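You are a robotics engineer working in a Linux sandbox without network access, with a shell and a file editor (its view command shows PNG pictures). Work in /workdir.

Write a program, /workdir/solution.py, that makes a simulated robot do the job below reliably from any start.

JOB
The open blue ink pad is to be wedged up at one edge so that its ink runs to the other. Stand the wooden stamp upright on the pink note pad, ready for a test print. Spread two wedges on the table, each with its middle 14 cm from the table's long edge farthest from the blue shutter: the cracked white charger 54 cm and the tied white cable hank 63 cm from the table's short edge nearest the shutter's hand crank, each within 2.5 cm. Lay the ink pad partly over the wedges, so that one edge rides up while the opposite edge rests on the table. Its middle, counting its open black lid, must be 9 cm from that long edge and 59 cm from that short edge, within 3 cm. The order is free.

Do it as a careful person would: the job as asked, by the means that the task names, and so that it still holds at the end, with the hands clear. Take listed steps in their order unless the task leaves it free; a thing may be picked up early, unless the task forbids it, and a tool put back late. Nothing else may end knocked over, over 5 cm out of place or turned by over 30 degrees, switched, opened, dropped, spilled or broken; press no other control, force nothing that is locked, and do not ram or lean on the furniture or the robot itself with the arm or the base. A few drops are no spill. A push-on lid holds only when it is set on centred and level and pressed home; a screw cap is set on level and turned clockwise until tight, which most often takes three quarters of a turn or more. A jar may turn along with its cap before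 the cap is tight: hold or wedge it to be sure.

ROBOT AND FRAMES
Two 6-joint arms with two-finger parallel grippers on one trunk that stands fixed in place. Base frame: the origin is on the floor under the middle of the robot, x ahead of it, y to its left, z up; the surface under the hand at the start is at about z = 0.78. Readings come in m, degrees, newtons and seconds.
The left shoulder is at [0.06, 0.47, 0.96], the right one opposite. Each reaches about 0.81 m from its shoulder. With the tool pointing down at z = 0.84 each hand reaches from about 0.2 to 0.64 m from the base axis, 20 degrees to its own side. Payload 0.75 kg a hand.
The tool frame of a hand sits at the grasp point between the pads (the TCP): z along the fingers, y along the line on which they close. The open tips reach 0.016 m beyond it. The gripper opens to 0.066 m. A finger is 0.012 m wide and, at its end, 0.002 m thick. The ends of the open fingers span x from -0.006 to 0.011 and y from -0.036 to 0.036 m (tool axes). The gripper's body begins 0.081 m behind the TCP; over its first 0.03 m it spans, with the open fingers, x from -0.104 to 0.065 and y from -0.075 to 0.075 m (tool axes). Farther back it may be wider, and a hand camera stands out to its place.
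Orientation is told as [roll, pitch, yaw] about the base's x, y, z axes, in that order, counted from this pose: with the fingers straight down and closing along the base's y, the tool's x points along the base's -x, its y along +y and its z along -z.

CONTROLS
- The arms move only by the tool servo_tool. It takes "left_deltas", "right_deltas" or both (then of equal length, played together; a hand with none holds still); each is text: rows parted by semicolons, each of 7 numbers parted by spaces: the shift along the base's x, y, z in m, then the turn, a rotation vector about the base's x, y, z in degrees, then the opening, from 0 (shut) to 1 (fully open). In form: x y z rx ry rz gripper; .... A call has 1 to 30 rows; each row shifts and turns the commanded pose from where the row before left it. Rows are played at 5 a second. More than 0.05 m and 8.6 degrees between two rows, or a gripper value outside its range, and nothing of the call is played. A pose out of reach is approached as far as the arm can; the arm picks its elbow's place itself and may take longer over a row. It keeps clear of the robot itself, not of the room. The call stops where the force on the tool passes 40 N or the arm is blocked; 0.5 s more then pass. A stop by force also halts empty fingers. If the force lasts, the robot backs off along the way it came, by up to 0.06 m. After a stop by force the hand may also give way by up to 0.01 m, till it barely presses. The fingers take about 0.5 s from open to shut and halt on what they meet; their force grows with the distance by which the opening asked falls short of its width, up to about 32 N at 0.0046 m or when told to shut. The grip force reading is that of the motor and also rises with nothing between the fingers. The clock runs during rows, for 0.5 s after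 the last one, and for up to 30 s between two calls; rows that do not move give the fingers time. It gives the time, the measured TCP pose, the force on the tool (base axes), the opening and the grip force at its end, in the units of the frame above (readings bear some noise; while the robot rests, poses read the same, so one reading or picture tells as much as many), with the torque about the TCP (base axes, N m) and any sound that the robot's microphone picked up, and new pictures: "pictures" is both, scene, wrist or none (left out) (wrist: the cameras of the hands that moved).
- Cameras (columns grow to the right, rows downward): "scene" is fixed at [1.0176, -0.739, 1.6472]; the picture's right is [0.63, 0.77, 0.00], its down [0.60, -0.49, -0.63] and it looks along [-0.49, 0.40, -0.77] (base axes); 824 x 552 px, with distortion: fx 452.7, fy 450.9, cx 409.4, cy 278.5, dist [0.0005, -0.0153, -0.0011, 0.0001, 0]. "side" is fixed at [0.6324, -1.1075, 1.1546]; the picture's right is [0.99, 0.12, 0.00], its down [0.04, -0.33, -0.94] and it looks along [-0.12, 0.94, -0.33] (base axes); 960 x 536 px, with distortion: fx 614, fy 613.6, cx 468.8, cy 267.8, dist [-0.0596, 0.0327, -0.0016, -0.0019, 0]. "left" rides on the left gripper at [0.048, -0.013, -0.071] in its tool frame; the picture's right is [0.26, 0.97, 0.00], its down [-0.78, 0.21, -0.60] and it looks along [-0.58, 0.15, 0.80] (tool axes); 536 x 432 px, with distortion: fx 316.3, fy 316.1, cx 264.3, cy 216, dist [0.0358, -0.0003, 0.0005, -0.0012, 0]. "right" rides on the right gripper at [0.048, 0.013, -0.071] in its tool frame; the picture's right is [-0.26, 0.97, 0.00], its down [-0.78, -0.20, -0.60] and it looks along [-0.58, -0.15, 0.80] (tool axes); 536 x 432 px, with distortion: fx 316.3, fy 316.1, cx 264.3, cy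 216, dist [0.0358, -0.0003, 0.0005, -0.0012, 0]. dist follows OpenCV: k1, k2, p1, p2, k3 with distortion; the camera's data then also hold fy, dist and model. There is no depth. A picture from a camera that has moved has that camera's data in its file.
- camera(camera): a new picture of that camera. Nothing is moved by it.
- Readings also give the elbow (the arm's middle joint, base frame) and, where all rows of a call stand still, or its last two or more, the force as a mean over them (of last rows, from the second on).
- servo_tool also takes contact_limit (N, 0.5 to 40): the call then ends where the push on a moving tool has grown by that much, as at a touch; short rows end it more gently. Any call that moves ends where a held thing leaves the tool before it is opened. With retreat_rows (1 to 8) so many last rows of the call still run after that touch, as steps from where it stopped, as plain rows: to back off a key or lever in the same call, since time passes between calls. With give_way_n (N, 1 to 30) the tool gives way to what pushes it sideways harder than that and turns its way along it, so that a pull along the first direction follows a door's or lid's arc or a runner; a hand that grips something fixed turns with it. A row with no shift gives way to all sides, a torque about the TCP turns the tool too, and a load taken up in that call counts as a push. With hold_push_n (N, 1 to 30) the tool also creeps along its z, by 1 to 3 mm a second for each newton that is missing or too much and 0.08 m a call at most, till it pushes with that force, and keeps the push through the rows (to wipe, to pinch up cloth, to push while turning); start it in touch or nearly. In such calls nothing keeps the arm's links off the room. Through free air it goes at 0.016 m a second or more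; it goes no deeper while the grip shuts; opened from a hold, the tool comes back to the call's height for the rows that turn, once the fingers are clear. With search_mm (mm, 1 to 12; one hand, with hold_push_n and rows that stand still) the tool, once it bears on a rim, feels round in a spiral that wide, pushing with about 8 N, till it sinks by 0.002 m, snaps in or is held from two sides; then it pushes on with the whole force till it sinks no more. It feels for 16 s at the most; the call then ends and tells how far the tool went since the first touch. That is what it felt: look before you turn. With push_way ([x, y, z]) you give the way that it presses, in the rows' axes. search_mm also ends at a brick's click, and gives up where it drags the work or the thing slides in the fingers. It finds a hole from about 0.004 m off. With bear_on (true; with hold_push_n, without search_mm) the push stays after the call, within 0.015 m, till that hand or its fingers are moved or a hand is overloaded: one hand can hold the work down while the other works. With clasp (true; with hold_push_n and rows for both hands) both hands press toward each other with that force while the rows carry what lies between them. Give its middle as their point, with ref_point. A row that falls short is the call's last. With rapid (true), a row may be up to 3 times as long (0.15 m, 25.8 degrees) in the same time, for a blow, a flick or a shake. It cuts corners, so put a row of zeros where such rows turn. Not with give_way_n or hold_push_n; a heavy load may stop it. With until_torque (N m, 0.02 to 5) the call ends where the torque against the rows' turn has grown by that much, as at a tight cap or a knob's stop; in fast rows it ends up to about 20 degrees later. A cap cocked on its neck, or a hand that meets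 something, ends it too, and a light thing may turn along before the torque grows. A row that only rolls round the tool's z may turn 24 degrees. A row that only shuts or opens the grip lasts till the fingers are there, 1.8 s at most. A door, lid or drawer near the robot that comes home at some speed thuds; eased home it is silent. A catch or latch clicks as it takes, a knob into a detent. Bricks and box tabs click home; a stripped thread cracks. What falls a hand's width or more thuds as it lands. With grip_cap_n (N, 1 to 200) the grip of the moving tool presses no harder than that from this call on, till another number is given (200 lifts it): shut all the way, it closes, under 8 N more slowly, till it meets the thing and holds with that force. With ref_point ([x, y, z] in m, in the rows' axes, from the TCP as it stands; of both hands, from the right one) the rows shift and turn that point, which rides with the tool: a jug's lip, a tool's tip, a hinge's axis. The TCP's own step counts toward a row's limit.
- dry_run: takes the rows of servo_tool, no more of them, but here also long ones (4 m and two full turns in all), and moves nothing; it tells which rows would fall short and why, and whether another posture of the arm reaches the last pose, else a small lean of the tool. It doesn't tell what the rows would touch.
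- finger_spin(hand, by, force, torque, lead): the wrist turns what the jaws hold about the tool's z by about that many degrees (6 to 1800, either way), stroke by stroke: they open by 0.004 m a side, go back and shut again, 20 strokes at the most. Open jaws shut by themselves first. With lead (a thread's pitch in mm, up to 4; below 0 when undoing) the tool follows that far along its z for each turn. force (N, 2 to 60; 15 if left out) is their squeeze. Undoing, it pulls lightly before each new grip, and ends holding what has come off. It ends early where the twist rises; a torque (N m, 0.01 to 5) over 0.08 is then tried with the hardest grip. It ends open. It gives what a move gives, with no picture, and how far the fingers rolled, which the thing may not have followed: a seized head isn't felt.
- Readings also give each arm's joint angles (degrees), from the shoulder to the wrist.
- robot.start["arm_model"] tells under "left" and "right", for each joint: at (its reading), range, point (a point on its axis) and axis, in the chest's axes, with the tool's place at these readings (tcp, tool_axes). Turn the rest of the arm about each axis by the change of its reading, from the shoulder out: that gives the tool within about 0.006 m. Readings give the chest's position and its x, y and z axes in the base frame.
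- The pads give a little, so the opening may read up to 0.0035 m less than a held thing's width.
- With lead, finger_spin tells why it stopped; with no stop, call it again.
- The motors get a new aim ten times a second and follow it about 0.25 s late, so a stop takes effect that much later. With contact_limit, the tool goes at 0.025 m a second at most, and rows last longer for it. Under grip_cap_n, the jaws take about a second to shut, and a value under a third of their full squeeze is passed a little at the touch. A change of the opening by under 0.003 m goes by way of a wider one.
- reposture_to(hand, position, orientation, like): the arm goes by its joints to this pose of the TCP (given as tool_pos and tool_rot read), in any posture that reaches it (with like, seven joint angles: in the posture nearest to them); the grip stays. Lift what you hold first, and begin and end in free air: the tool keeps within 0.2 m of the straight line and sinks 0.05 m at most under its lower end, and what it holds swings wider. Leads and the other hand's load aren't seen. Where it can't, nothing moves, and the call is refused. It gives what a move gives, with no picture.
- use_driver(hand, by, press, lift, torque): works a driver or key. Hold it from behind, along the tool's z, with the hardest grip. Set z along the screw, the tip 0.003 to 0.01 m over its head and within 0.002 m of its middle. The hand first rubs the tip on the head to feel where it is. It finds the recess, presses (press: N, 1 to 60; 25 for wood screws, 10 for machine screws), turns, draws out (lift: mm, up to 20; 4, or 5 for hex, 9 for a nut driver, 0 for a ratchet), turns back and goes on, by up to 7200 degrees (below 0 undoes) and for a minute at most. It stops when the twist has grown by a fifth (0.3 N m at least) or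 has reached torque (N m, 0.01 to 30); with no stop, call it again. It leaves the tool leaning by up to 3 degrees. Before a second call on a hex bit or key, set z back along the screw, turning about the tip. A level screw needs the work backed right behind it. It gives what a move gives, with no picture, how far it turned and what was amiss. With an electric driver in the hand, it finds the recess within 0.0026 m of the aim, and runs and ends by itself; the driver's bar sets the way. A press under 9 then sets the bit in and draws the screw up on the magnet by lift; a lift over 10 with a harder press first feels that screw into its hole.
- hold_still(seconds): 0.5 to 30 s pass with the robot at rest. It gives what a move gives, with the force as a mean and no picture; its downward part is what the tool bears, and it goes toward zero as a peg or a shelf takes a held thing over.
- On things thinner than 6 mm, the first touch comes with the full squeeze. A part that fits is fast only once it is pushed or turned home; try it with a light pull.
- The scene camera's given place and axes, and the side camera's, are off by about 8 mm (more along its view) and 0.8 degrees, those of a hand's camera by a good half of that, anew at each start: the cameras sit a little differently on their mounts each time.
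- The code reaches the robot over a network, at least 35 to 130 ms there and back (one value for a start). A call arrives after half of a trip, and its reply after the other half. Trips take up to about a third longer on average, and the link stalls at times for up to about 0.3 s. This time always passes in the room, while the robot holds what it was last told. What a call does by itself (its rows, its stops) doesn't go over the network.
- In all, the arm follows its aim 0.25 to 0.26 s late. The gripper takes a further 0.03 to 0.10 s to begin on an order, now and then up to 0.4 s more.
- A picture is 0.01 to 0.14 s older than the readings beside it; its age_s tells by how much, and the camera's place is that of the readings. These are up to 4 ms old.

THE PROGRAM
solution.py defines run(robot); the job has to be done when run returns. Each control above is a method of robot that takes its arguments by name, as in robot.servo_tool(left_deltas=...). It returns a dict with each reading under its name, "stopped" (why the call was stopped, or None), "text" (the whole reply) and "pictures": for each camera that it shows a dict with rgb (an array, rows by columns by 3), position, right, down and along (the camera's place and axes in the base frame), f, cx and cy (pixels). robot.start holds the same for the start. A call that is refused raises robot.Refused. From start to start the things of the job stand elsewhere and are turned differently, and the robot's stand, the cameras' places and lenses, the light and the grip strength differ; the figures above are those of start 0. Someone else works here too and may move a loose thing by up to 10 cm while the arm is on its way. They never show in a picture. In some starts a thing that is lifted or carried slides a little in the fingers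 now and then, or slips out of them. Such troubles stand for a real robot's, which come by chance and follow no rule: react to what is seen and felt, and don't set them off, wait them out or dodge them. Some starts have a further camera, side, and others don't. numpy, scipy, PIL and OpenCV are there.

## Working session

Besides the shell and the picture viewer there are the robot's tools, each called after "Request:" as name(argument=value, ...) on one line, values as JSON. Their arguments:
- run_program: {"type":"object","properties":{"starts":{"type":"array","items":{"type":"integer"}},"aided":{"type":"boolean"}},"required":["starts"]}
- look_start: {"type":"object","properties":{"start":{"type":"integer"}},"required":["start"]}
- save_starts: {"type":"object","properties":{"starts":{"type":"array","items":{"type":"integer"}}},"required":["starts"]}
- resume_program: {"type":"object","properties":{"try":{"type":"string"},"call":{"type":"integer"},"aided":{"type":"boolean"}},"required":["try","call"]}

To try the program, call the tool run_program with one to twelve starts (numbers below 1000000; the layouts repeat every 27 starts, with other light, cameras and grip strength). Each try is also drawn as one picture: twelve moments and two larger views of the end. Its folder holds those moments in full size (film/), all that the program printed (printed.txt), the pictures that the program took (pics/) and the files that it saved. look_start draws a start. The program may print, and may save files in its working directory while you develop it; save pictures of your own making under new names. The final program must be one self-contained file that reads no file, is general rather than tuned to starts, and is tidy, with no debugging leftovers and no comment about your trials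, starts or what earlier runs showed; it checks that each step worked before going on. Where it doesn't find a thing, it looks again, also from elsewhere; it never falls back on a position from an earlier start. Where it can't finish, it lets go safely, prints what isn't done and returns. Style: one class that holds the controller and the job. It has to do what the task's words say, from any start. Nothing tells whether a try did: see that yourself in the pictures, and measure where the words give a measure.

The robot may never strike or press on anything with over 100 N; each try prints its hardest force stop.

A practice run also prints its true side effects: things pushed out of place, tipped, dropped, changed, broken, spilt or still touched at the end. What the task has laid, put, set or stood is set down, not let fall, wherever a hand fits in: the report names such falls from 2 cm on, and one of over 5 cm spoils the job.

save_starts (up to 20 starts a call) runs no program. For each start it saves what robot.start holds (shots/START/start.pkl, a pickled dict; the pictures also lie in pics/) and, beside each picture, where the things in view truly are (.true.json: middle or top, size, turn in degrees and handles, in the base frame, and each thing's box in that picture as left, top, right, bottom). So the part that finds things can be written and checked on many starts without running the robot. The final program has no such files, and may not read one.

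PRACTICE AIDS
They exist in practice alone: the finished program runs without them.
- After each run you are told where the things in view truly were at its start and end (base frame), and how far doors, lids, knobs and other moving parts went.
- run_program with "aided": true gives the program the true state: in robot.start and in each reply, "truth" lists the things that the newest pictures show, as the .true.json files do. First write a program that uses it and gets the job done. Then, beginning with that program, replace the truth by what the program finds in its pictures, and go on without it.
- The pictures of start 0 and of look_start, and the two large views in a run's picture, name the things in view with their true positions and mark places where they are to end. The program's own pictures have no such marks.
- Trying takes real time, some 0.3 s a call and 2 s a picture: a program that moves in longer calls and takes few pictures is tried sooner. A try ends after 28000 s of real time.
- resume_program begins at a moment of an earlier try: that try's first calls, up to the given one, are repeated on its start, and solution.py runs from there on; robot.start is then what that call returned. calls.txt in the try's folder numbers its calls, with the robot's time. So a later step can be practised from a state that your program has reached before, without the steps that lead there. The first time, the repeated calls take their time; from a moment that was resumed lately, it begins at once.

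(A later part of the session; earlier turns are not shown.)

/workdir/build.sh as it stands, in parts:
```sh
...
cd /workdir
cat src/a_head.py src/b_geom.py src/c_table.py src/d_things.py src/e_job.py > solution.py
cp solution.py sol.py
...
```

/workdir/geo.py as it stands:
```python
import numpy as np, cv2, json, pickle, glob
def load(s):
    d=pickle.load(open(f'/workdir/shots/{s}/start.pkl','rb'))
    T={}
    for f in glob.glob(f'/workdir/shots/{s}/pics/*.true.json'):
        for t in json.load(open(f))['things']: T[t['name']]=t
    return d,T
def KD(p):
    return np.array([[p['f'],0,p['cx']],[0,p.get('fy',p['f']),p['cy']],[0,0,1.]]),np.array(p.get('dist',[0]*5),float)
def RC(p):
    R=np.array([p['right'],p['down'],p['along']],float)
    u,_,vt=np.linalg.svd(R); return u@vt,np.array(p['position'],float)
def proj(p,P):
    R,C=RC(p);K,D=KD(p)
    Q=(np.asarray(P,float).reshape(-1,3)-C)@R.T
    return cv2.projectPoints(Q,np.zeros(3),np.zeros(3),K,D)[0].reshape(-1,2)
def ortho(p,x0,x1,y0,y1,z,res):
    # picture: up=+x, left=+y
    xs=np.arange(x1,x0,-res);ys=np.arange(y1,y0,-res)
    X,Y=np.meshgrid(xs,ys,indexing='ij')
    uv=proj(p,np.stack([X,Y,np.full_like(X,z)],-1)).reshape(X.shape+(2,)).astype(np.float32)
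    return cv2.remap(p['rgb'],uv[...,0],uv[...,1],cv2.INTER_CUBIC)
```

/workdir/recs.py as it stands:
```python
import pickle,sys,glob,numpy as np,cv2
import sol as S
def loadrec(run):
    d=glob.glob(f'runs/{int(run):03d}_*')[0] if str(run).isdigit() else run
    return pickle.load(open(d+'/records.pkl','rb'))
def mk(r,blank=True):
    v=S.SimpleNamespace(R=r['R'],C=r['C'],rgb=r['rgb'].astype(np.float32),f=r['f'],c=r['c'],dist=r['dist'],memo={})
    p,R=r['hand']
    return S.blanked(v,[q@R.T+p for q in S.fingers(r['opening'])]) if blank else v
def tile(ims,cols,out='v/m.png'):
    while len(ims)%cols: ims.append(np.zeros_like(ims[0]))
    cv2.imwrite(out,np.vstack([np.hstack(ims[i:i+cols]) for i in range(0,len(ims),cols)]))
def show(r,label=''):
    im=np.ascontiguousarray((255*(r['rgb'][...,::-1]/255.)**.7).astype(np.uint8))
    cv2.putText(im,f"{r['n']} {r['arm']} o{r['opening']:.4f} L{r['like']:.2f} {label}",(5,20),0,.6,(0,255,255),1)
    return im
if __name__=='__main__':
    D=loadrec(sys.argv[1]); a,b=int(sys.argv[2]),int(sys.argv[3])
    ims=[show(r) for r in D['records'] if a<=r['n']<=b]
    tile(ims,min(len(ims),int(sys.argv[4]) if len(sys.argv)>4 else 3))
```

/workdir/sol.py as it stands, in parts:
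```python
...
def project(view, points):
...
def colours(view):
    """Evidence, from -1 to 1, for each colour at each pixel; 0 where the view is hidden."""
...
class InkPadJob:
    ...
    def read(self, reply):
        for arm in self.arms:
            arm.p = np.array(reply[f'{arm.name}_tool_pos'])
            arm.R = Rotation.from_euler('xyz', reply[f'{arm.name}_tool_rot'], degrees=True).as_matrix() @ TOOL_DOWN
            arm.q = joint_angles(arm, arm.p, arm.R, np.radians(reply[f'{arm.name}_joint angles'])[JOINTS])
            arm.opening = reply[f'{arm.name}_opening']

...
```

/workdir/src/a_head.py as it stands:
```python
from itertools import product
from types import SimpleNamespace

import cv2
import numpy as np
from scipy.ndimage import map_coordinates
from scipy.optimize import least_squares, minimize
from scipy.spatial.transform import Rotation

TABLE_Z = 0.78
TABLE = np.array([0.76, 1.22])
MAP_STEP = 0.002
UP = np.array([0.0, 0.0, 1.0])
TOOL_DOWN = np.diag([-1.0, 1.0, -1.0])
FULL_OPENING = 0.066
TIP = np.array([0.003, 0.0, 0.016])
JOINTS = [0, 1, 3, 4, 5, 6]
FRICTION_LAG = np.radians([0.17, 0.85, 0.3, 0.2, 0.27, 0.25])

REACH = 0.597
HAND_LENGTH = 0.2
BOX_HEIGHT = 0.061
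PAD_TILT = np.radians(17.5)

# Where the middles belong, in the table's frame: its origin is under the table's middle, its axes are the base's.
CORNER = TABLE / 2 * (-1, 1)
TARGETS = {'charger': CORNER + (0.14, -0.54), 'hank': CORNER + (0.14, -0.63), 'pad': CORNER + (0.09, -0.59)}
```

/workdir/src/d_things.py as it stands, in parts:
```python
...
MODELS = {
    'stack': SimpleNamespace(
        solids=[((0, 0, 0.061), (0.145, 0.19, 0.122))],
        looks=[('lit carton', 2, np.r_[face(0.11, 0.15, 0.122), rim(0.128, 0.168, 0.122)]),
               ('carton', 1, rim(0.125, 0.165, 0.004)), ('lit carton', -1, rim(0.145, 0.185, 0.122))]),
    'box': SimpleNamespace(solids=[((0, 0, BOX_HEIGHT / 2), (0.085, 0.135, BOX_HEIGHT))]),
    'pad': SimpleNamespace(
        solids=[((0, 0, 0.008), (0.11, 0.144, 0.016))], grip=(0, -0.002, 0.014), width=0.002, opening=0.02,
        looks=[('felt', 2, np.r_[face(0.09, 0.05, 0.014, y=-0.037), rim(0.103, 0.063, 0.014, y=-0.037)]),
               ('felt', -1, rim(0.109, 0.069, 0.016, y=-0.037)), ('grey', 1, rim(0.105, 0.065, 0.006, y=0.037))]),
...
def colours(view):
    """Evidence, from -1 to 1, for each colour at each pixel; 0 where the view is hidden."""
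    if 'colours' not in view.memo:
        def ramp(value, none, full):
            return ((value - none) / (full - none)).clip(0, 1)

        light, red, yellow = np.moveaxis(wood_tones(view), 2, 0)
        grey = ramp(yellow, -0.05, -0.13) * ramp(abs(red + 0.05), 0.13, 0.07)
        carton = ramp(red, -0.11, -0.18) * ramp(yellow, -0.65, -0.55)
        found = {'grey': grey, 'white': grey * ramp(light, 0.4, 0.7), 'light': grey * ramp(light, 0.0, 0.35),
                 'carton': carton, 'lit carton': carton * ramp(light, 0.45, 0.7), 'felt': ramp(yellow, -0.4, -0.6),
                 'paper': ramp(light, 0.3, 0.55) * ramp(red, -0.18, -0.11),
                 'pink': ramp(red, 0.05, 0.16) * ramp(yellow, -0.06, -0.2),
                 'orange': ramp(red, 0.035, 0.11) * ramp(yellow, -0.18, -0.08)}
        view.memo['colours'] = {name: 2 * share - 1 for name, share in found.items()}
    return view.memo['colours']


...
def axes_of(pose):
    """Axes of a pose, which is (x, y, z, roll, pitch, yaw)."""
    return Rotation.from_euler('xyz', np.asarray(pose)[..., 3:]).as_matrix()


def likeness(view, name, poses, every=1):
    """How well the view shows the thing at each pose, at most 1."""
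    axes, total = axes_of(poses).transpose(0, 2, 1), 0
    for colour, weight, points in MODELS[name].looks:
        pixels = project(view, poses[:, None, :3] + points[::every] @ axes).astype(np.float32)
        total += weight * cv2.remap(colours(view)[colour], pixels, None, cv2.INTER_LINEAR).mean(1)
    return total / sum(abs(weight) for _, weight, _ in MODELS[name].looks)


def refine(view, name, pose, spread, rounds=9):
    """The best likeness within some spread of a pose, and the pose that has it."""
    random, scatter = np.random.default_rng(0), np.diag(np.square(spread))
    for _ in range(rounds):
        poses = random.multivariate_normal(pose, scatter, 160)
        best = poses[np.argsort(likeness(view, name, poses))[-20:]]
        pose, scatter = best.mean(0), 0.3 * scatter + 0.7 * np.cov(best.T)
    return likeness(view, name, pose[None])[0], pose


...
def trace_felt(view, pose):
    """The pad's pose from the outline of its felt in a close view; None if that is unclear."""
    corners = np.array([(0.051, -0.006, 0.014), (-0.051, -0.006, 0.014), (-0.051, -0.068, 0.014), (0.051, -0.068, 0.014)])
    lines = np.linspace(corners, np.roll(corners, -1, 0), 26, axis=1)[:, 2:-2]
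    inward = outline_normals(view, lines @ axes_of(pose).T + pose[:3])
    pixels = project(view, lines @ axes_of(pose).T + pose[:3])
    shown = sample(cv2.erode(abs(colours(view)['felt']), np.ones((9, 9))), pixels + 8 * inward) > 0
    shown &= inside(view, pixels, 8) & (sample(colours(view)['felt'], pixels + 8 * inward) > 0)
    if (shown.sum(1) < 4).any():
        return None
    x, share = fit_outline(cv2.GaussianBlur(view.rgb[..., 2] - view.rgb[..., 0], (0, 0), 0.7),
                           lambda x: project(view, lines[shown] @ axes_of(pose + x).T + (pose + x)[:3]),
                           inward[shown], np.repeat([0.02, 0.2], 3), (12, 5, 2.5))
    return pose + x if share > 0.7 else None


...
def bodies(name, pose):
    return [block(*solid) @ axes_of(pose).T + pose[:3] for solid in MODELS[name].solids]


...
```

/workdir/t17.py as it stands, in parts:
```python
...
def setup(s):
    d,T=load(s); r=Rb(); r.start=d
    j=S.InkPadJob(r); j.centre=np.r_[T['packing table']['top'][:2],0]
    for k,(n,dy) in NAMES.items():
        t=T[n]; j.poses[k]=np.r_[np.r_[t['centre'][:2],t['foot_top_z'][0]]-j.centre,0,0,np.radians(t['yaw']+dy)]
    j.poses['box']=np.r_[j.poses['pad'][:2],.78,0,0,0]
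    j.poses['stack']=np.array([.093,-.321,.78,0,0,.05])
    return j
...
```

Request:
run_program(starts=[1,7], aided=true)

```text
start 1: the program ran to its end; ended at 231 s after 159 calls; force stops 0; side effects: none; picture: runs/014_start1/film.png
truly, at the start (base frame, m): rubber stamp middle [0.609, -0.251, 0.819], turned 65.0 degrees; sticky notes middle [0.456, -0.285, 0.785], turned -46.0 degrees; cracked wall charger middle [0.536, -0.142, 0.793], turned -115.0 degrees; packing table top [0.68, 0.0, 0.78], turned -90.0 degrees; tied cable hank middle [0.587, 0.055, 0.788], turned -90.0 degrees; ink pad middle [0.5, 0.238, 0.849], turned 0.0 degrees; flap of the unsealed speaker box middle [0.5, 0.173, 0.812], turned to 0.0 degrees (shut 0.0, open 70.0); unsealed speaker box middle [0.5, 0.238, 0.811], turned 0.0 degrees; curled stray label middle [0.638, 0.028, 0.78], turned 115.0 degrees; curled stray label end middle [0.644, 0.031, 0.784], turned to -64.0 degrees (shut 0.0, open 90.0); label sheet middle [0.706, 0.075, 0.78], turned -83.0 degrees
truly, at the end (base frame, m): rubber stamp middle [0.609, -0.251, 0.819], turned 65.0 degrees; sticky notes middle [0.456, -0.285, 0.785], turned -46.0 degrees; cracked wall charger middle [0.536, -0.142, 0.793], turned -115.0 degrees; packing table top [0.68, 0.0, 0.78], turned -90.0 degrees; tied cable hank middle [0.587, 0.055, 0.788], turned -90.0 degrees; ink pad middle [0.488, 0.238, 0.849], turned 1.0 degrees; unsealed speaker box middle [0.486, 0.237, 0.811], turned 0.0 degrees; end of the label in the first column of the first  middle [0.742, 0.141, 0.781], turned to -0.0 degrees (shut 0.0, open 90.0); label in the first column of the first row middle [0.751, 0.143, 0.781],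 turned -83.0 degrees; end of the label in the second column of the first middle [0.744, 0.128, 0.781], turned to -0.0 degrees (shut 0.0, open 90.0); label sheet middle [0.706, 0.075, 0.78], turned -83.0 degrees; label in the second column of the first row middle [0.752, 0.129, 0.781], turned -83.0 degrees; end of the label in the first column of the second middle [0.761, 0.144, 0.781], turned to 0.0 degrees (shut 0.0, open 90.0); curled stray label end middle [0.644, 0.031, 0.784], turned to -64.0 degrees (shut 0.0, open 90.0); end of the label in the third column of the first  middle [0.745, 0.115, 0.781], turned to -0.0 degrees (shut 0.0, open 90.0); curled stray label middle [0.638, 0.028, 0.78], turned 115.0 degrees
truly, parts that move: flap of the unsealed speaker box turns from 0 (shut) to 70 (open) degrees: 0 at the start, 0 to 0 on the way, 0 at the end; curled stray label end turns from 0 (shut) to 90 (open) degrees: -64 at the start, -64 to -64 on the way, -64 at the end; end of the label in the first column of the first  turns from 0 (shut) to 90 (open) degrees: -0 at the start, -0 to -0 on the way, -0 at the end; end of the label in the second column of the first turns from 0 (shut) to 90 (open) degrees: -0 at the start, -0 to -0 on the way, -0 at the end; end of the label in the third column of the first  turns from 0 (shut) to 90 (open) degrees: -0 at the start, -0 to -0 on the way, -0 at the end; end of the label in the first column of the second turns from 0 (shut) to 90 (open) degrees: 0 at the start, 0 to 0 on the way, 0 at the end; end of the label in the second column of the secon turns from 0 (shut) to 90 (open) degrees: 0 at the start, 0 to 0 on the way, 0 at the end
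.9
[37 62s] lifted   [-182  241   71] t 1 y0 tip [53.3 17.9  4. ] o 0.0022 Fz -6.8 G 33.0
[40 66s] carried  [-181  238   80] t 1 y0 tip [53.4 17.2  4.2] o 0.0022 Fz -1.4 G 32.2
[52 84s] down     [-179  239   61] t 0 y0 tip [53.8 17.2  3.3] o 0.0364 Fz 9.3 G 0.0
[55 87s] shut     [-180  238   61] t 0 y1 tip [53.6 17.8  3.9] o 0.0019 Fz 2.9 G 33.3
[57 89s] lifted   [-182  241   68] t 1 y0 tip [53.6 15.7  3.6] o 0.0019 Fz -6.5 G 32.9
[60 93s] carried  [-182  238   78] t 1 y0 tip [53.3 17.2  4.5] o 0.0019 Fz -3.1 G 32.6
[71 110s] down     [-185  240   61] t 0 y0 tip [54.7 16.8  3.5] o 0.0368 Fz 13.0 G 1.4
[74 113s] shut     [-185  240   61] t 0 y0 tip [54.  17.2  3.9] o 0.0023 Fz -0.3 G 33.2
[76 115s] lifted   [-182  241   70] t 1 y0 tip [53.2 16.9  4. ] o 0.0023 Fz -2.6 G 33.4
[79 119s] carried  [-183  237   81] t 1 y0 tip [54.2 17.4  4.4] o 0.0023 Fz -2.7 G 33.0
[90 136s] down     [-187  241   61] t 0 y1 tip [54.8 18.2  3.4] o 0.0360 Fz 8.9 G 0.3
[93 139s] shut     [-186  239   61] t 0 y1 tip [53.4 20.1  3.9] o 0.0019 Fz 2.1 G 33.6
[95 141s] lifted   [-182  238   70] t 1 y0 tip [53.5 18.5  3.9] o 0.0019 Fz -2.7 G 33.0
[98 146s] carried  [-183  237   77] t 4 y0 tip [54.3 18.6  6.4] o 0.0019 Fz -0.3 G 33.2
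[109 162s] down     [-179  237   61] t 0 y0 tip [55.4 16.8  3.9] o 0.0363 Fz 12.8 G 1.3
[112 165s] shut     [-178  237   61] t 0 y0 tip [53.6 16.9  4. ] o 0.0021 Fz 1.0 G 33.3
[114 167s] lifted   [-182  240   67] t 1 y0 tip [53.6 17.3  3.6] o 0.0024 Fz -6.7 G 32.8
[117 172s] carried  [-181  240   78] t 1 y0 tip [54.  17.9  4.6] o 0.0024 Fz -2.9 G 32.6
[128 188s] down     [-179  237   61] t 0 y0 tip [54.3 17.8  4.1] o 0.0364 Fz 5.6 G 0.1
[131 192s] shut     [-179  237   61] t 1 y0 tip [53.7 18.1  3.6] o 0.0022 Fz 4.6 G 33.0
[132 193s]     move left [-127.  253.  879.] err [ -4.   1. -14.] [ 0.6  1.8 -0.1] q [ 22.  44.  60.   3.  79. -69.] want [ 23.  42.  60.   3.  79. -68.] F [-0.4, -0.7, -9.0] o 0.0022
[133 194s] lifted   [-185  240   66] t 1 y0 tip [54.1 18.   3.1] o 0.0022 Fz -8.4 G 33.2
[136 199s] carried  [-180  239   79] t 1 y0 tip [54.1 17.7  5.2] o 0.0022 Fz -3.0 G 33.0
[147 216s] down     [-184  237   61] t 0 y2 tip [53.1 19.1  3.3] o 0.0359 Fz 10.2 G 0.7
[150 219s] shut     [-184  236   61] t 0 y3 tip [53.3 20.3  4.2] o 0.0021 Fz 1.0 G 32.7
[152 221s] lifted   [-183  237   78] t 0 y0 tip [54.  17.9  4.5] o 0.0021 Fz -4.4 G 32.8
[155 225s] carried  [-176  241   80] t 1 y0 tip [54.1 17.4  5.8] o 0.0021 Fz -3.4 G 32.8
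cpu 18 s, robot 231 s, calls 159

start 7: the program ran to its end; ended at 257 s after 162 calls; force stops 0; side effects: none; picture: runs/014_start7/film.png
truly, at the start (base frame, m): rubber stamp middle [0.475, -0.358, 0.819], turned -94.0 degrees; sticky notes middle [0.441, -0.126, 0.785], turned 106.0 degrees; cracked wall charger middle [0.513, -0.241, 0.793], turned 85.0 degrees; packing table top [0.63, 0.05, 0.78], turned -90.0 degrees; tied cable hank middle [0.519, 0.02, 0.788], turned -90.0 degrees; ink pad middle [0.45, 0.295, 0.849], turned 0.0 degrees; seal label middle [0.657, -0.232, 0.899], turned 94.0 degrees; seal end of the sealed speaker box marked f middle [0.661, -0.232, 0.903], turned to 90.0 degrees (shut 0.0, open 90.0); flap of the sealed speaker box marked f middle [0.658, -0.231, 0.874], turned to -0.0 degrees (shut 0.0, open 70.0); seal end of the loosely sealed speaker box middle [0.657, -0.321, 0.907], turned to 22.0 degrees (shut 0.0, open 90.0); seal label middle [0.655, -0.321, 0.899], turned 95.0 degrees; seal label middle [0.657, -0.229, 0.837], turned 97.0 degrees; flap of the loosely sealed speaker box middle [0.657, -0.322, 0.874], turned to -0.0 degrees (shut 0.0, open 70.0); flap of the unsealed speaker box middle [0.45, 0.23, 0.812], turned to 0.0 degrees (shut 0.0, open 70.0); flap of the sealed speaker box marked d middle [0.659, -0.23, 0.812], turned to 0.0 degrees (shut 0.0, open 70.0); seal label middle [0.657, -0.319, 0.837], turned 96.0 degrees
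truly, at the end (base frame, m): rubber stamp middle [0.475, -0.358, 0.819], turned -94.0 degrees; sticky notes middle [0.441, -0.126, 0.785], turned 106.0 degrees; cracked wall charger middle [0.513, -0.241, 0.793], turned 85.0 degrees; packing table top [0.63, 0.05, 0.78], turned -90.0 degrees; tied cable hank middle [0.519, 0.02, 0.788], turned -90.0 degrees; ink pad middle [0.451, 0.294, 0.849], turned 1.0 degrees; unsealed speaker box middle [0.452, 0.294, 0.811], turned 1.0 degrees; flap of the unsealed speaker box middle [0.453, 0.229, 0.812], turned to 0.0 degrees (shut 0.0, open 70.0); end of the label in the first column of the first  middle [0.692, 0.192, 0.781], turned to -0.0 degrees (shut 0.0, open 90.0); label in the first column of the first row middle [0.701, 0.193, 0.781], turned -83.0 degrees; end of the label in the second column of the first middle [0.694, 0.178, 0.781], turned to -0.0 degrees (shut 0.0, open 90.0); end of the label in the first column of the second middle [0.711, 0.194, 0.781], turned to 0.0 degrees (shut 0.0, open 90.0); label in the second column of the first row middle [0.702, 0.179, 0.781], turned -83.0 degrees; label sheet middle [0.656, 0.125, 0.78], turned -83.0 degrees; end of the label in the third column of the first  middle [0.695, 0.165, 0.781], turned to -0.0 degrees (shut 0.0, open 90.0); curled stray label end middle [0.594, 0.081, 0.784], turned to -64.0 degrees (shut 0.0, open 90.0)
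truly, parts that move: seal end of the sealed speaker box marked f turns from 0 (shut) to 90 (open) degrees: 90 at the start, 90 to 90 on the way, 90 at the end; flap of the sealed speaker box marked f turns from 0 (shut) to 70 (open) degrees: -0 at the start, -0 to -0 on the way, -0 at the end; seal end of the loosely sealed speaker box turns from 0 (shut) to 90 (open) degrees: 22 at the start, 22 to 22 on the way, 22 at the end; flap of the loosely sealed speaker box turns from 0 (shut) to 70 (open) degrees: -0 at the start, -0 to -0 on the way, -0 at the end; flap of the unsealed speaker box turns from 0 (shut) to 70 (open) degrees: 0 at the start, 0 to 0 on the way, 0 at the end; flap of the sealed speaker box marked d turns from 0 (shut) to 70 (open) degrees: 0 at the start, 0 to 0 on the way, 0 at the end; curled stray label end turns from 0 (shut) to 90 (open) degrees: -64 at the start, -64 to -64 on the way, -64 at the end; end of the label in the first column of the first  turns from 0 (shut) to 90 (open) degrees: -0 at the start, -0 to -0 on the way, -0 at the end
 Fz -1.6 G 33.0
[32 59s] down     [-185  243   61] t 0 y1 tip [56.2 19.9  4.3] o 0.0362 Fz 6.7 G 1.0
[35 62s] shut     [-181  243   61] t 0 y2 tip [51.9 20.4  4.1] o 0.0024 Fz 2.0 G 32.9
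[37 64s] lifted   [-183  246   73] t 2 y0 tip [52.3 18.1  2.8] o 0.0022 Fz -7.0 G 33.2
[40 70s] carried  [-180  244   79] t 1 y0 tip [52.7 18.9  5.5] o 0.0022 Fz -1.2 G 33.2
[52 89s] down     [-182  243   61] t 0 y1 tip [55.2 18.   4.1] o 0.0362 Fz 8.0 G 0.2
[55 92s] shut     [-180  242   61] t 0 y1 tip [52.1 18.6  4.2] o 0.0019 Fz 3.4 G 33.2
[57 95s] lifted   [-184  246   68] t 1 y0 tip [52.5 17.7  4.2] o 0.0022 Fz -9.2 G 33.1
[60 100s] carried  [-179  247   76] t 5 y0 tip [53.  16.9  8.1] o 0.0022 Fz -0.9 G 33.2
[71 119s] down     [-185  242   61] t 0 y1 tip [54.  17.   3.6] o 0.0356 Fz 9.7 G 1.3
[74 122s] shut     [-184  241   61] t 1 y1 tip [52.4 17.8  3.7] o 0.0021 Fz 5.3 G 33.2
[76 125s] lifted   [-186  248   69] t 2 y-1 tip [52.3 15.8  2.4] o 0.0020 Fz -9.3 G 33.2
[79 130s] carried  [-181  246   78] t 1 y0 tip [52.9 16.9  5.1] o 0.0021 Fz -0.7 G 32.4
[91 149s] down     [-183  244   60] t 0 y0 tip [54.8 17.9  4.7] o 0.0357 Fz 10.3 G 0.1
[94 152s] shut     [-183  245   61] t 0 y0 tip [53.  17.7  4.3] o 0.0022 Fz 5.3 G 32.8
[96 155s] lifted   [-183  249   70] t 1 y0 tip [53.1 16.9  3.5] o 0.0022 Fz -8.6 G 33.0
[99 160s] carried  [-179  246   78] t 1 y0 tip [53.3 16.5  5.5] o 0.0022 Fz -1.4 G 33.1
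[111 179s] down     [-180  244   61] t 0 y0 tip [55.4 17.7  4.5] o 0.0361 Fz 6.0 G 0.3
[114 182s] shut     [-178  244   61] t 0 y0 tip [52.3 18.1  4.3] o 0.0021 Fz 0.4 G 33.6
[116 185s] lifted   [-184  247   69] t 1 y0 tip [52.8 17.8  4.7] o 0.0021 Fz -8.9 G 33.5
[119 190s] carried  [-180  246   78] t 1 y0 tip [52.3 17.7  4.7] o 0.0021 Fz -0.9 G 32.6
[131 209s] down     [-179  242   60] t 0 y0 tip [53.  18.5  4.5] o 0.0354 Fz 8.7 G 0.1
[134 212s] shut     [-180  243   61] t 0 y1 tip [52.2 17.9  4.1] o 0.0021 Fz 0.9 G 33.1
[136 215s] lifted   [-183  249   69] t 1 y0 tip [52.  17.1  3.7] o 0.0021 Fz -9.3 G 32.9
[139 220s] carried  [-181  245   77] t 1 y0 tip [53.  17.6  5.5] o 0.0021 Fz -0.6 G 33.0
[150 239s] down     [-184  244   61] t 0 y2 tip [55.6 20.3  4.1] o 0.0366 Fz 13.8 G 1.2
[153 242s] shut     [-181  243   61] t 0 y3 tip [51.4 21.9  4.2] o 0.0022 Fz 4.4 G 32.9
[155 245s] lifted   [-183  245   72] t 1 y0 tip [52.2 19.   3.5] o 0.0022 Fz -7.2 G 32.8
[158 250s] carried  [-181  240   78] t 1 y0 tip [52.2 19.3  5. ] o 0.0022 Fz -1.4 G 33.2
cpu 18 s, robot 257 s, calls 162
```

```bash
cd /workdir && for r in 014_start1 014_start7; do grep -E "lifted|carried|LOST" runs/$r/printed.txt | cut -c1-100; done; cd runs/014_start7; python3 - <<'EOF'
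import sys; sys.path.insert(0,'/workdir')
import os; os.chdir('/workdir')
import recs
D=recs.loadrec('runs/014_start7')
print([r['n'] for r in D['records']])
recs.tile([recs.show(r) for r in D['records'] if r['n'] in (50,55,57,60,63,64,65)][:6],3)
EOF
```

```text
[17 34s] lifted   [-185  240   67] t 1 y0 tip [53.8 18.5  3.7] o 0.0020 Fz -5.5 G 33.0
[20 39s] carried  [-179  239   81] t 1 y0 tip [54.2 18.8  4.8] o 0.0020 Fz -3.1 G 33.1
[37 62s] lifted   [-182  241   71] t 1 y0 tip [53.3 17.9  4. ] o 0.0022 Fz -6.8 G 33.0
[40 66s] carried  [-181  238   80] t 1 y0 tip [53.4 17.2  4.2] o 0.0022 Fz -1.4 G 32.2
[57 89s] lifted   [-182  241   68] t 1 y0 tip [53.6 15.7  3.6] o 0.0019 Fz -6.5 G 32.9
[60 93s] carried  [-182  238   78] t 1 y0 tip [53.3 17.2  4.5] o 0.0019 Fz -3.1 G 32.6
[76 115s] lifted   [-182  241   70] t 1 y0 tip [53.2 16.9  4. ] o 0.0023 Fz -2.6 G 33.4
[79 119s] carried  [-183  237   81] t 1 y0 tip [54.2 17.4  4.4] o 0.0023 Fz -2.7 G 33.0
[95 141s] lifted   [-182  238   70] t 1 y0 tip [53.5 18.5  3.9] o 0.0019 Fz -2.7 G 33.0
[98 146s] carried  [-183  237   77] t 4 y0 tip [54.3 18.6  6.4] o 0.0019 Fz -0.3 G 33.2
[114 167s] lifted   [-182  240   67] t 1 y0 tip [53.6 17.3  3.6] o 0.0024 Fz -6.7 G 32.8
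[117 172s] carried  [-181  240   78] t 1 y0 tip [54.  17.9  4.6] o 0.0024 Fz -2.9 G 32.6
[133 194s] lifted   [-185  240   66] t 1 y0 tip [54.1 18.   3.1] o 0.0022 Fz -8.4 G 33.2
[136 199s] carried  [-180  239   79] t 1 y0 tip [54.1 17.7  5.2] o 0.0022 Fz -3.0 G 33.0
[152 221s] lifted   [-183  237   78] t 0 y0 tip [54.  17.9  4.5] o 0.0021 Fz -4.4 G 32.8
[155 225s] carried  [-176  241   80] t 1 y0 tip [54.1 17.4  5.8] o 0.0021 Fz -3.4 G 32.8
[17 34s] lifted   [-184  247   67] t 1 y0 tip [51.6 17.   3.4] o 0.0020 Fz -9.9 G 33.0
[20 40s] carried  [-179  248   78] t 1 y0 tip [52.5 16.9  5.2] o 0.0020 Fz -1.6 G 33.0
[37 64s] lifted   [-183  246   73] t 2 y0 tip [52.3 18.1  2.8] o 0.0022 Fz -7.0 G 33.2
[40 70s] carried  [-180  244   79] t 1 y0 tip [52.7 18.9  5.5] o 0.0022 Fz -1.2 G 33.2
[57 95s] lifted   [-184  246   68] t 1 y0 tip [52.5 17.7  4.2] o 0.0022 Fz -9.2 G 33.1
[60 100s] carried  [-179  247   76] t 5 y0 tip [53.  16.9  8.1] o 0.0022 Fz -0.9 G 33.2
[76 125s] lifted   [-186  248   69] t 2 y-1 tip [52.3 15.8  2.4] o 0.0020 Fz -9.3 G 33.2
[79 130s] carried  [-181  246   78] t 1 y0 tip [52.9 16.9  5.1] o 0.0021 Fz -0.7 G 32.4
[96 155s] lifted   [-183  249   70] t 1 y0 tip [53.1 16.9  3.5] o 0.0022 Fz -8.6 G 33.0
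[99 160s] carried  [-179  246   78] t 1 y0 tip [53.3 16.5  5.5] o 0.0022 Fz -1.4 G 33.1
[116 185s] lifted   [-184  247   69] t 1 y0 tip [52.8 17.8  4.7] o 0.0021 Fz -8.9 G 33.5
[119 190s] carried  [-180  246   78] t 1 y0 tip [52.3 17.7  4.7] o 0.0021 Fz -0.9 G 32.6
[136 215s] lifted   [-183  249   69] t 1 y0 tip [52.  17.1  3.7] o 0.0021 Fz -9.3 G 32.9
[139 220s] carried  [-181  245   77] t 1 y0 tip [53.  17.6  5.5] o 0.0021 Fz -0.6 G 33.0
[155 245s] lifted   [-183  245   72] t 1 y0 tip [52.2 19.   3.5] o 0.0022 Fz -7.2 G 32.8
[158 250s] carried  [-181  240   78] t 1 y0 tip [52.2 19.3  5. ] o 0.0022 Fz -1.4 G 33.2
[6, 8, 12, 15, 17, 20, 24, 27, 35, 37, 40, 44, 47, 55, 57, 60, 64, 67, 74, 76, 79, 83, 86, 94, 96, 99, 103, 106, 114, 116, 119, 123, 126, 134, 136, 139, 143, 146, 153, 155, 158, 162]
```

View /workdir/v/m.png

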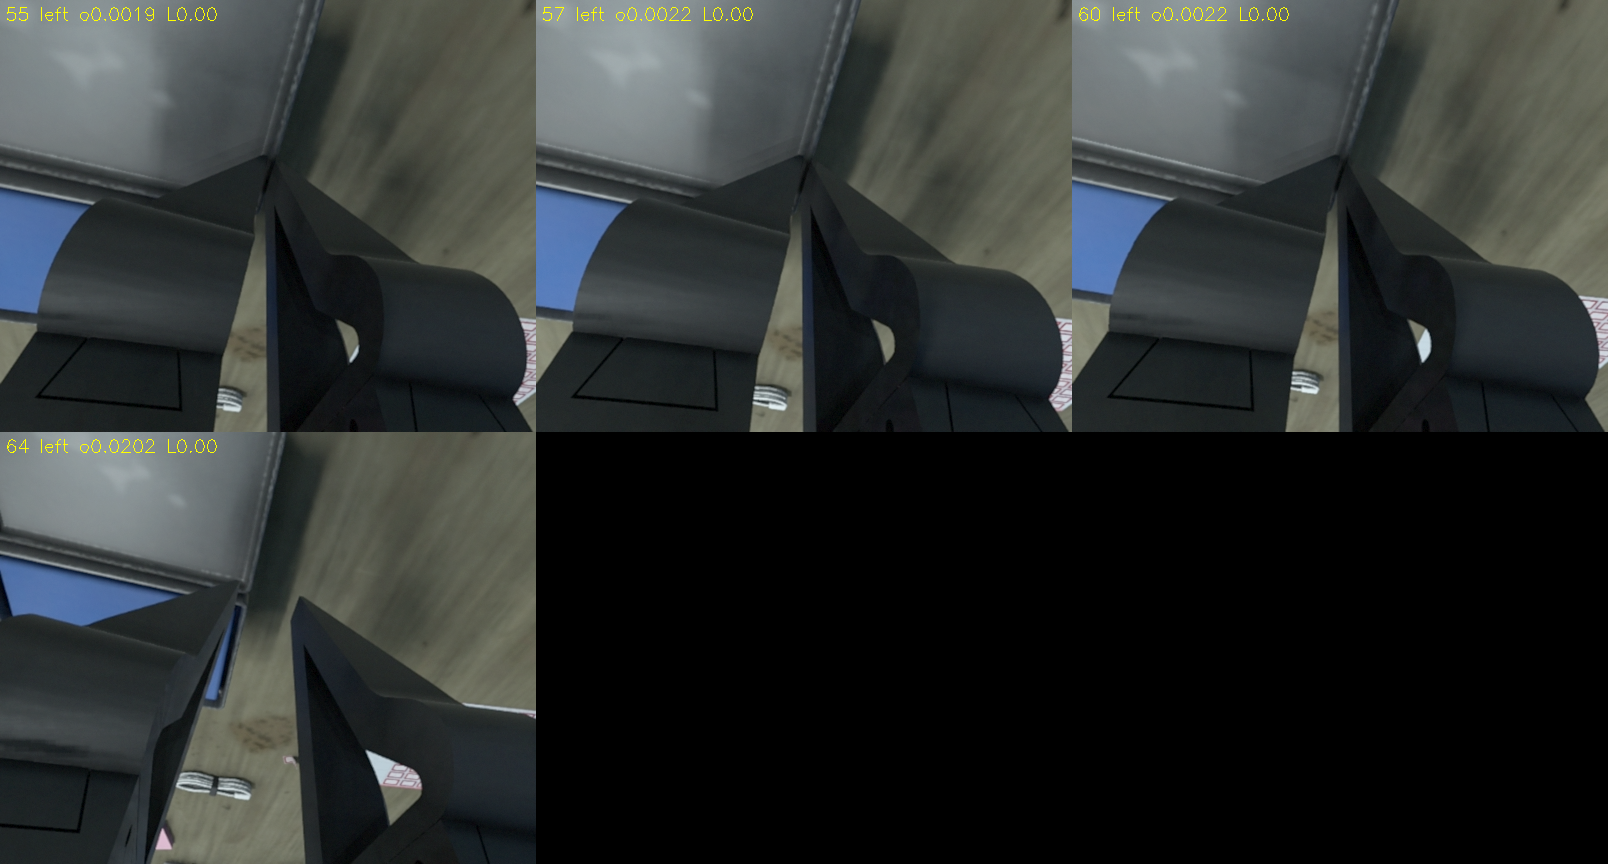

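```bash
cd /workdir && python3 - <<'EOF'
import recs, numpy as np, sol as S, cv2
D=recs.loadrec(10)
ims=[]
for r in D['records']:
    if r['n'] in (53,84,107,10,77,100):
        im=recs.show(r); v=recs.mk(r)
        hid=abs(S.colours(v)['felt'])==0
        im[hid]=im[hid]*0.5+np.array([0,0,80])
        ims.append(im)
recs.tile(ims,3)
from t17 import setup
for s in (10,18,3):
    j=setup(s); p=j.poses['charger']; b=p[:2]+j.centre[:2]
    for a in j.arms:
        d=b-a.points[1][:2]; print(s,a.name,np.round(p,3),'dist %.3f dir %.0f yaw %.0f'%(np.linalg.norm(d),np.degrees(np.arctan2(d[1],d[0])),np.degrees(p[5])))
EOF
```

```text
10 left [ 0.026 -0.169  0.78   0.     0.    -1.239] dist 0.874 dir -47 yaw -71
10 right [ 0.026 -0.169  0.78   0.     0.    -1.239] dist 0.668 dir 27 yaw -71
18 left [ 0.022 -0.102  0.78   0.     0.    -4.049] dist 0.859 dir -46 yaw -232
18 right [ 0.022 -0.102  0.78   0.     0.    -4.049] dist 0.672 dir 28 yaw -232
3 left [ 2.000e-03 -6.700e-02  7.800e-01  0.000e+00  0.000e+00 -3.002e+00] dist 0.681 dir -40 yaw -172
3 right [ 2.000e-03 -6.700e-02  7.800e-01  0.000e+00  0.000e+00 -3.002e+00] dist 0.725 dir 44 yaw -172
```

View /workdir/v/m.png

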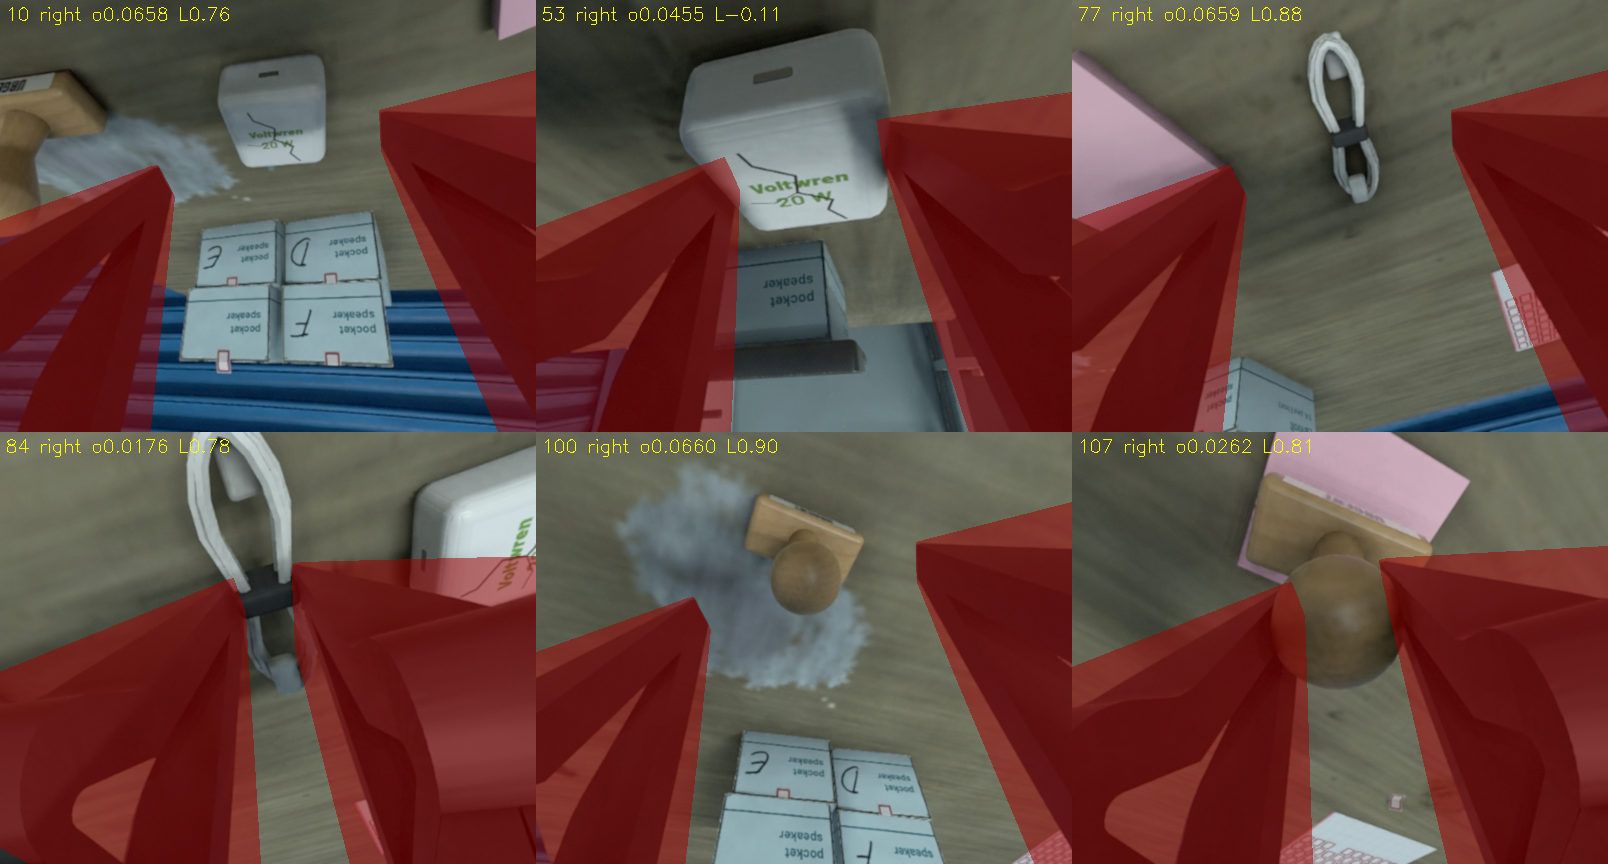

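```bash
cd /workdir && cp -r src src_old && python3 - <<'EOF'
import re
def sub(path, a, b, n=1):
    s=open(path).read()
    assert s.count(a)>=1, (path, a[:60])
    assert n is None or s.count(a)==n, (path, a[:60], s.count(a))
    open(path,'w').write(s.replace(a,b))

sub('src/a_head.py', """PAD_TILT = np.radians(17.5)
""", """PAD_TILT = np.radians(16.5)
FOUND = 0.4
""")
s=open('src/a_head.py').read()
s=s.rstrip('\n')+"""

# The x of the edge on which each wedge is to bear the tilted pad, and how far ahead of the pad's foot that is.
CRESTS = {'charger': TARGETS['charger'][0] - 0.017, 'hank': TARGETS['hank'][0] - 0.053}
SPANS = {'charger': 0.09, 'hank': 0.054}

"""
open('src/a_head.py','w').write(s)

D='src/d_things.py'
sub(D, """grip=(0, -0.002, 0.014), width=0.002, opening=0.02,
""", """grip=(0, 0, 0.008), width=0.002, opening=0.036,
        lid_walls=[(0, (0.054, 0.02, 0.004), np.pi / 2), (0, (-0.054, 0.02, 0.004), np.pi / 2), (1, (0, 0.071, 0.004), 0)],
""")
sub(D, """                 'orange': ramp(red, 0.035, 0.11) * ramp(yellow, -0.18, -0.08)}""",
"""                 'orange': ramp(red, 0.035, 0.11) * ramp(yellow, -0.18, -0.08), 'any': np.ones_like(light)}""")
sub(D, '''def likeness(view, name, poses, every=1):
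    """How well the view shows the thing at each pose, at most 1."""
    axes, total = axes_of(poses).transpose(0, 2, 1), 0
    for colour, weight, points in MODELS[name].looks:
        pixels = project(view, poses[:, None, :3] + points[::every] @ axes).astype(np.float32)
        total += weight * cv2.remap(colours(view)[colour], pixels, None, cv2.INTER_LINEAR).mean(1)
''','''def likeness(view, name, poses, every=1, hidden=0.0):
    """How well the view shows the thing at each pose, at most 1; hidden is what its unseen parts count for."""
    axes, total = axes_of(poses).transpose(0, 2, 1), 0
    for colour, weight, points in MODELS[name].looks:
        pixels = project(view, poses[:, None, :3] + points[::every] @ axes).astype(np.float32)
        total += weight * cv2.remap(colours(view)[colour], pixels, None, cv2.INTER_LINEAR).mean(1)
        if hidden:
            total += abs(weight) * hidden * (1 - cv2.remap(colours(view)['any'], pixels, None, cv2.INTER_LINEAR).mean(1))
''')
sub(D, '''def refine(view, name, pose, spread, rounds=9):''','''def refine(view, name, pose, spread=(0.003, 0.003, 0, 0, 0, 0.04), rounds=9, hidden=0.0):''')
sub(D, '''np.argsort(likeness(view, name, poses))[-20:]''','''np.argsort(likeness(view, name, poses, hidden=hidden))[-20:]''')
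sub(D, '''return likeness(view, name, pose[None])[0], pose''','''return likeness(view, name, pose[None], hidden=hidden)[0], pose''')
sub(D, '''"""The pad's pose from the outline of its felt in a close view; None if that is unclear."""''','''"""The pad's pose, bettered by the outline of its felt where a close view shows that clearly."""''')
sub(D, '''    if (shown.sum(1) < 4).any():
        return None
''','''    if (shown.sum(1) < 4).any():
        return pose
''')
sub(D, '''    return pose + x if share > 0.7 else None
''','''    return pose + x if share > 0.7 else pose


def rest_pad(view, pose):
    """The pad's likeness and its pose with its tilt, moved along the line of sight onto what it must rest on."""
    _, pose = refine(view, 'pad', pose, (0.004, 0.004, 0.008, 0.05, 0.08, 0.03), rounds=22, hidden=0.7)
    pose = trace_felt(view, pose)
    pose[3:5] *= np.linalg.norm(pose[3:5]) > 0.07
    sight = pose[:3] + axes_of(pose) @ (0, -0.037, 0.014) - view.C
    lowest = bodies('pad', pose)[0][:, 2].min()
    for level in (TABLE_Z, TABLE_Z + BOX_HEIGHT):
        if abs(lowest - level) < 0.016:
            pose[:3] += sight * (level - lowest) / sight[2]
    return refine(view, 'pad', pose, (0.002, 0.002, 0, 0, 0, 0.02), hidden=0.7)
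''')
EOF
cat src/a_head.py | tail -18
```

```text
TIP = np.array([0.003, 0.0, 0.016])
JOINTS = [0, 1, 3, 4, 5, 6]
FRICTION_LAG = np.radians([0.17, 0.85, 0.3, 0.2, 0.27, 0.25])

REACH = 0.597
HAND_LENGTH = 0.2
BOX_HEIGHT = 0.061
PAD_TILT = np.radians(16.5)
FOUND = 0.4

# Where the middles belong, in the table's frame: its origin is under the table's middle, its axes are the base's.
CORNER = TABLE / 2 * (-1, 1)
TARGETS = {'charger': CORNER + (0.14, -0.54), 'hank': CORNER + (0.14, -0.63), 'pad': CORNER + (0.09, -0.59)}

# The x of the edge on which each wedge is to bear the tilted pad, and how far ahead of the pad's foot that is.
CRESTS = {'charger': TARGETS['charger'][0] - 0.017, 'hank': TARGETS['hank'][0] - 0.053}
SPANS = {'charger': 0.09, 'hank': 0.054}
```

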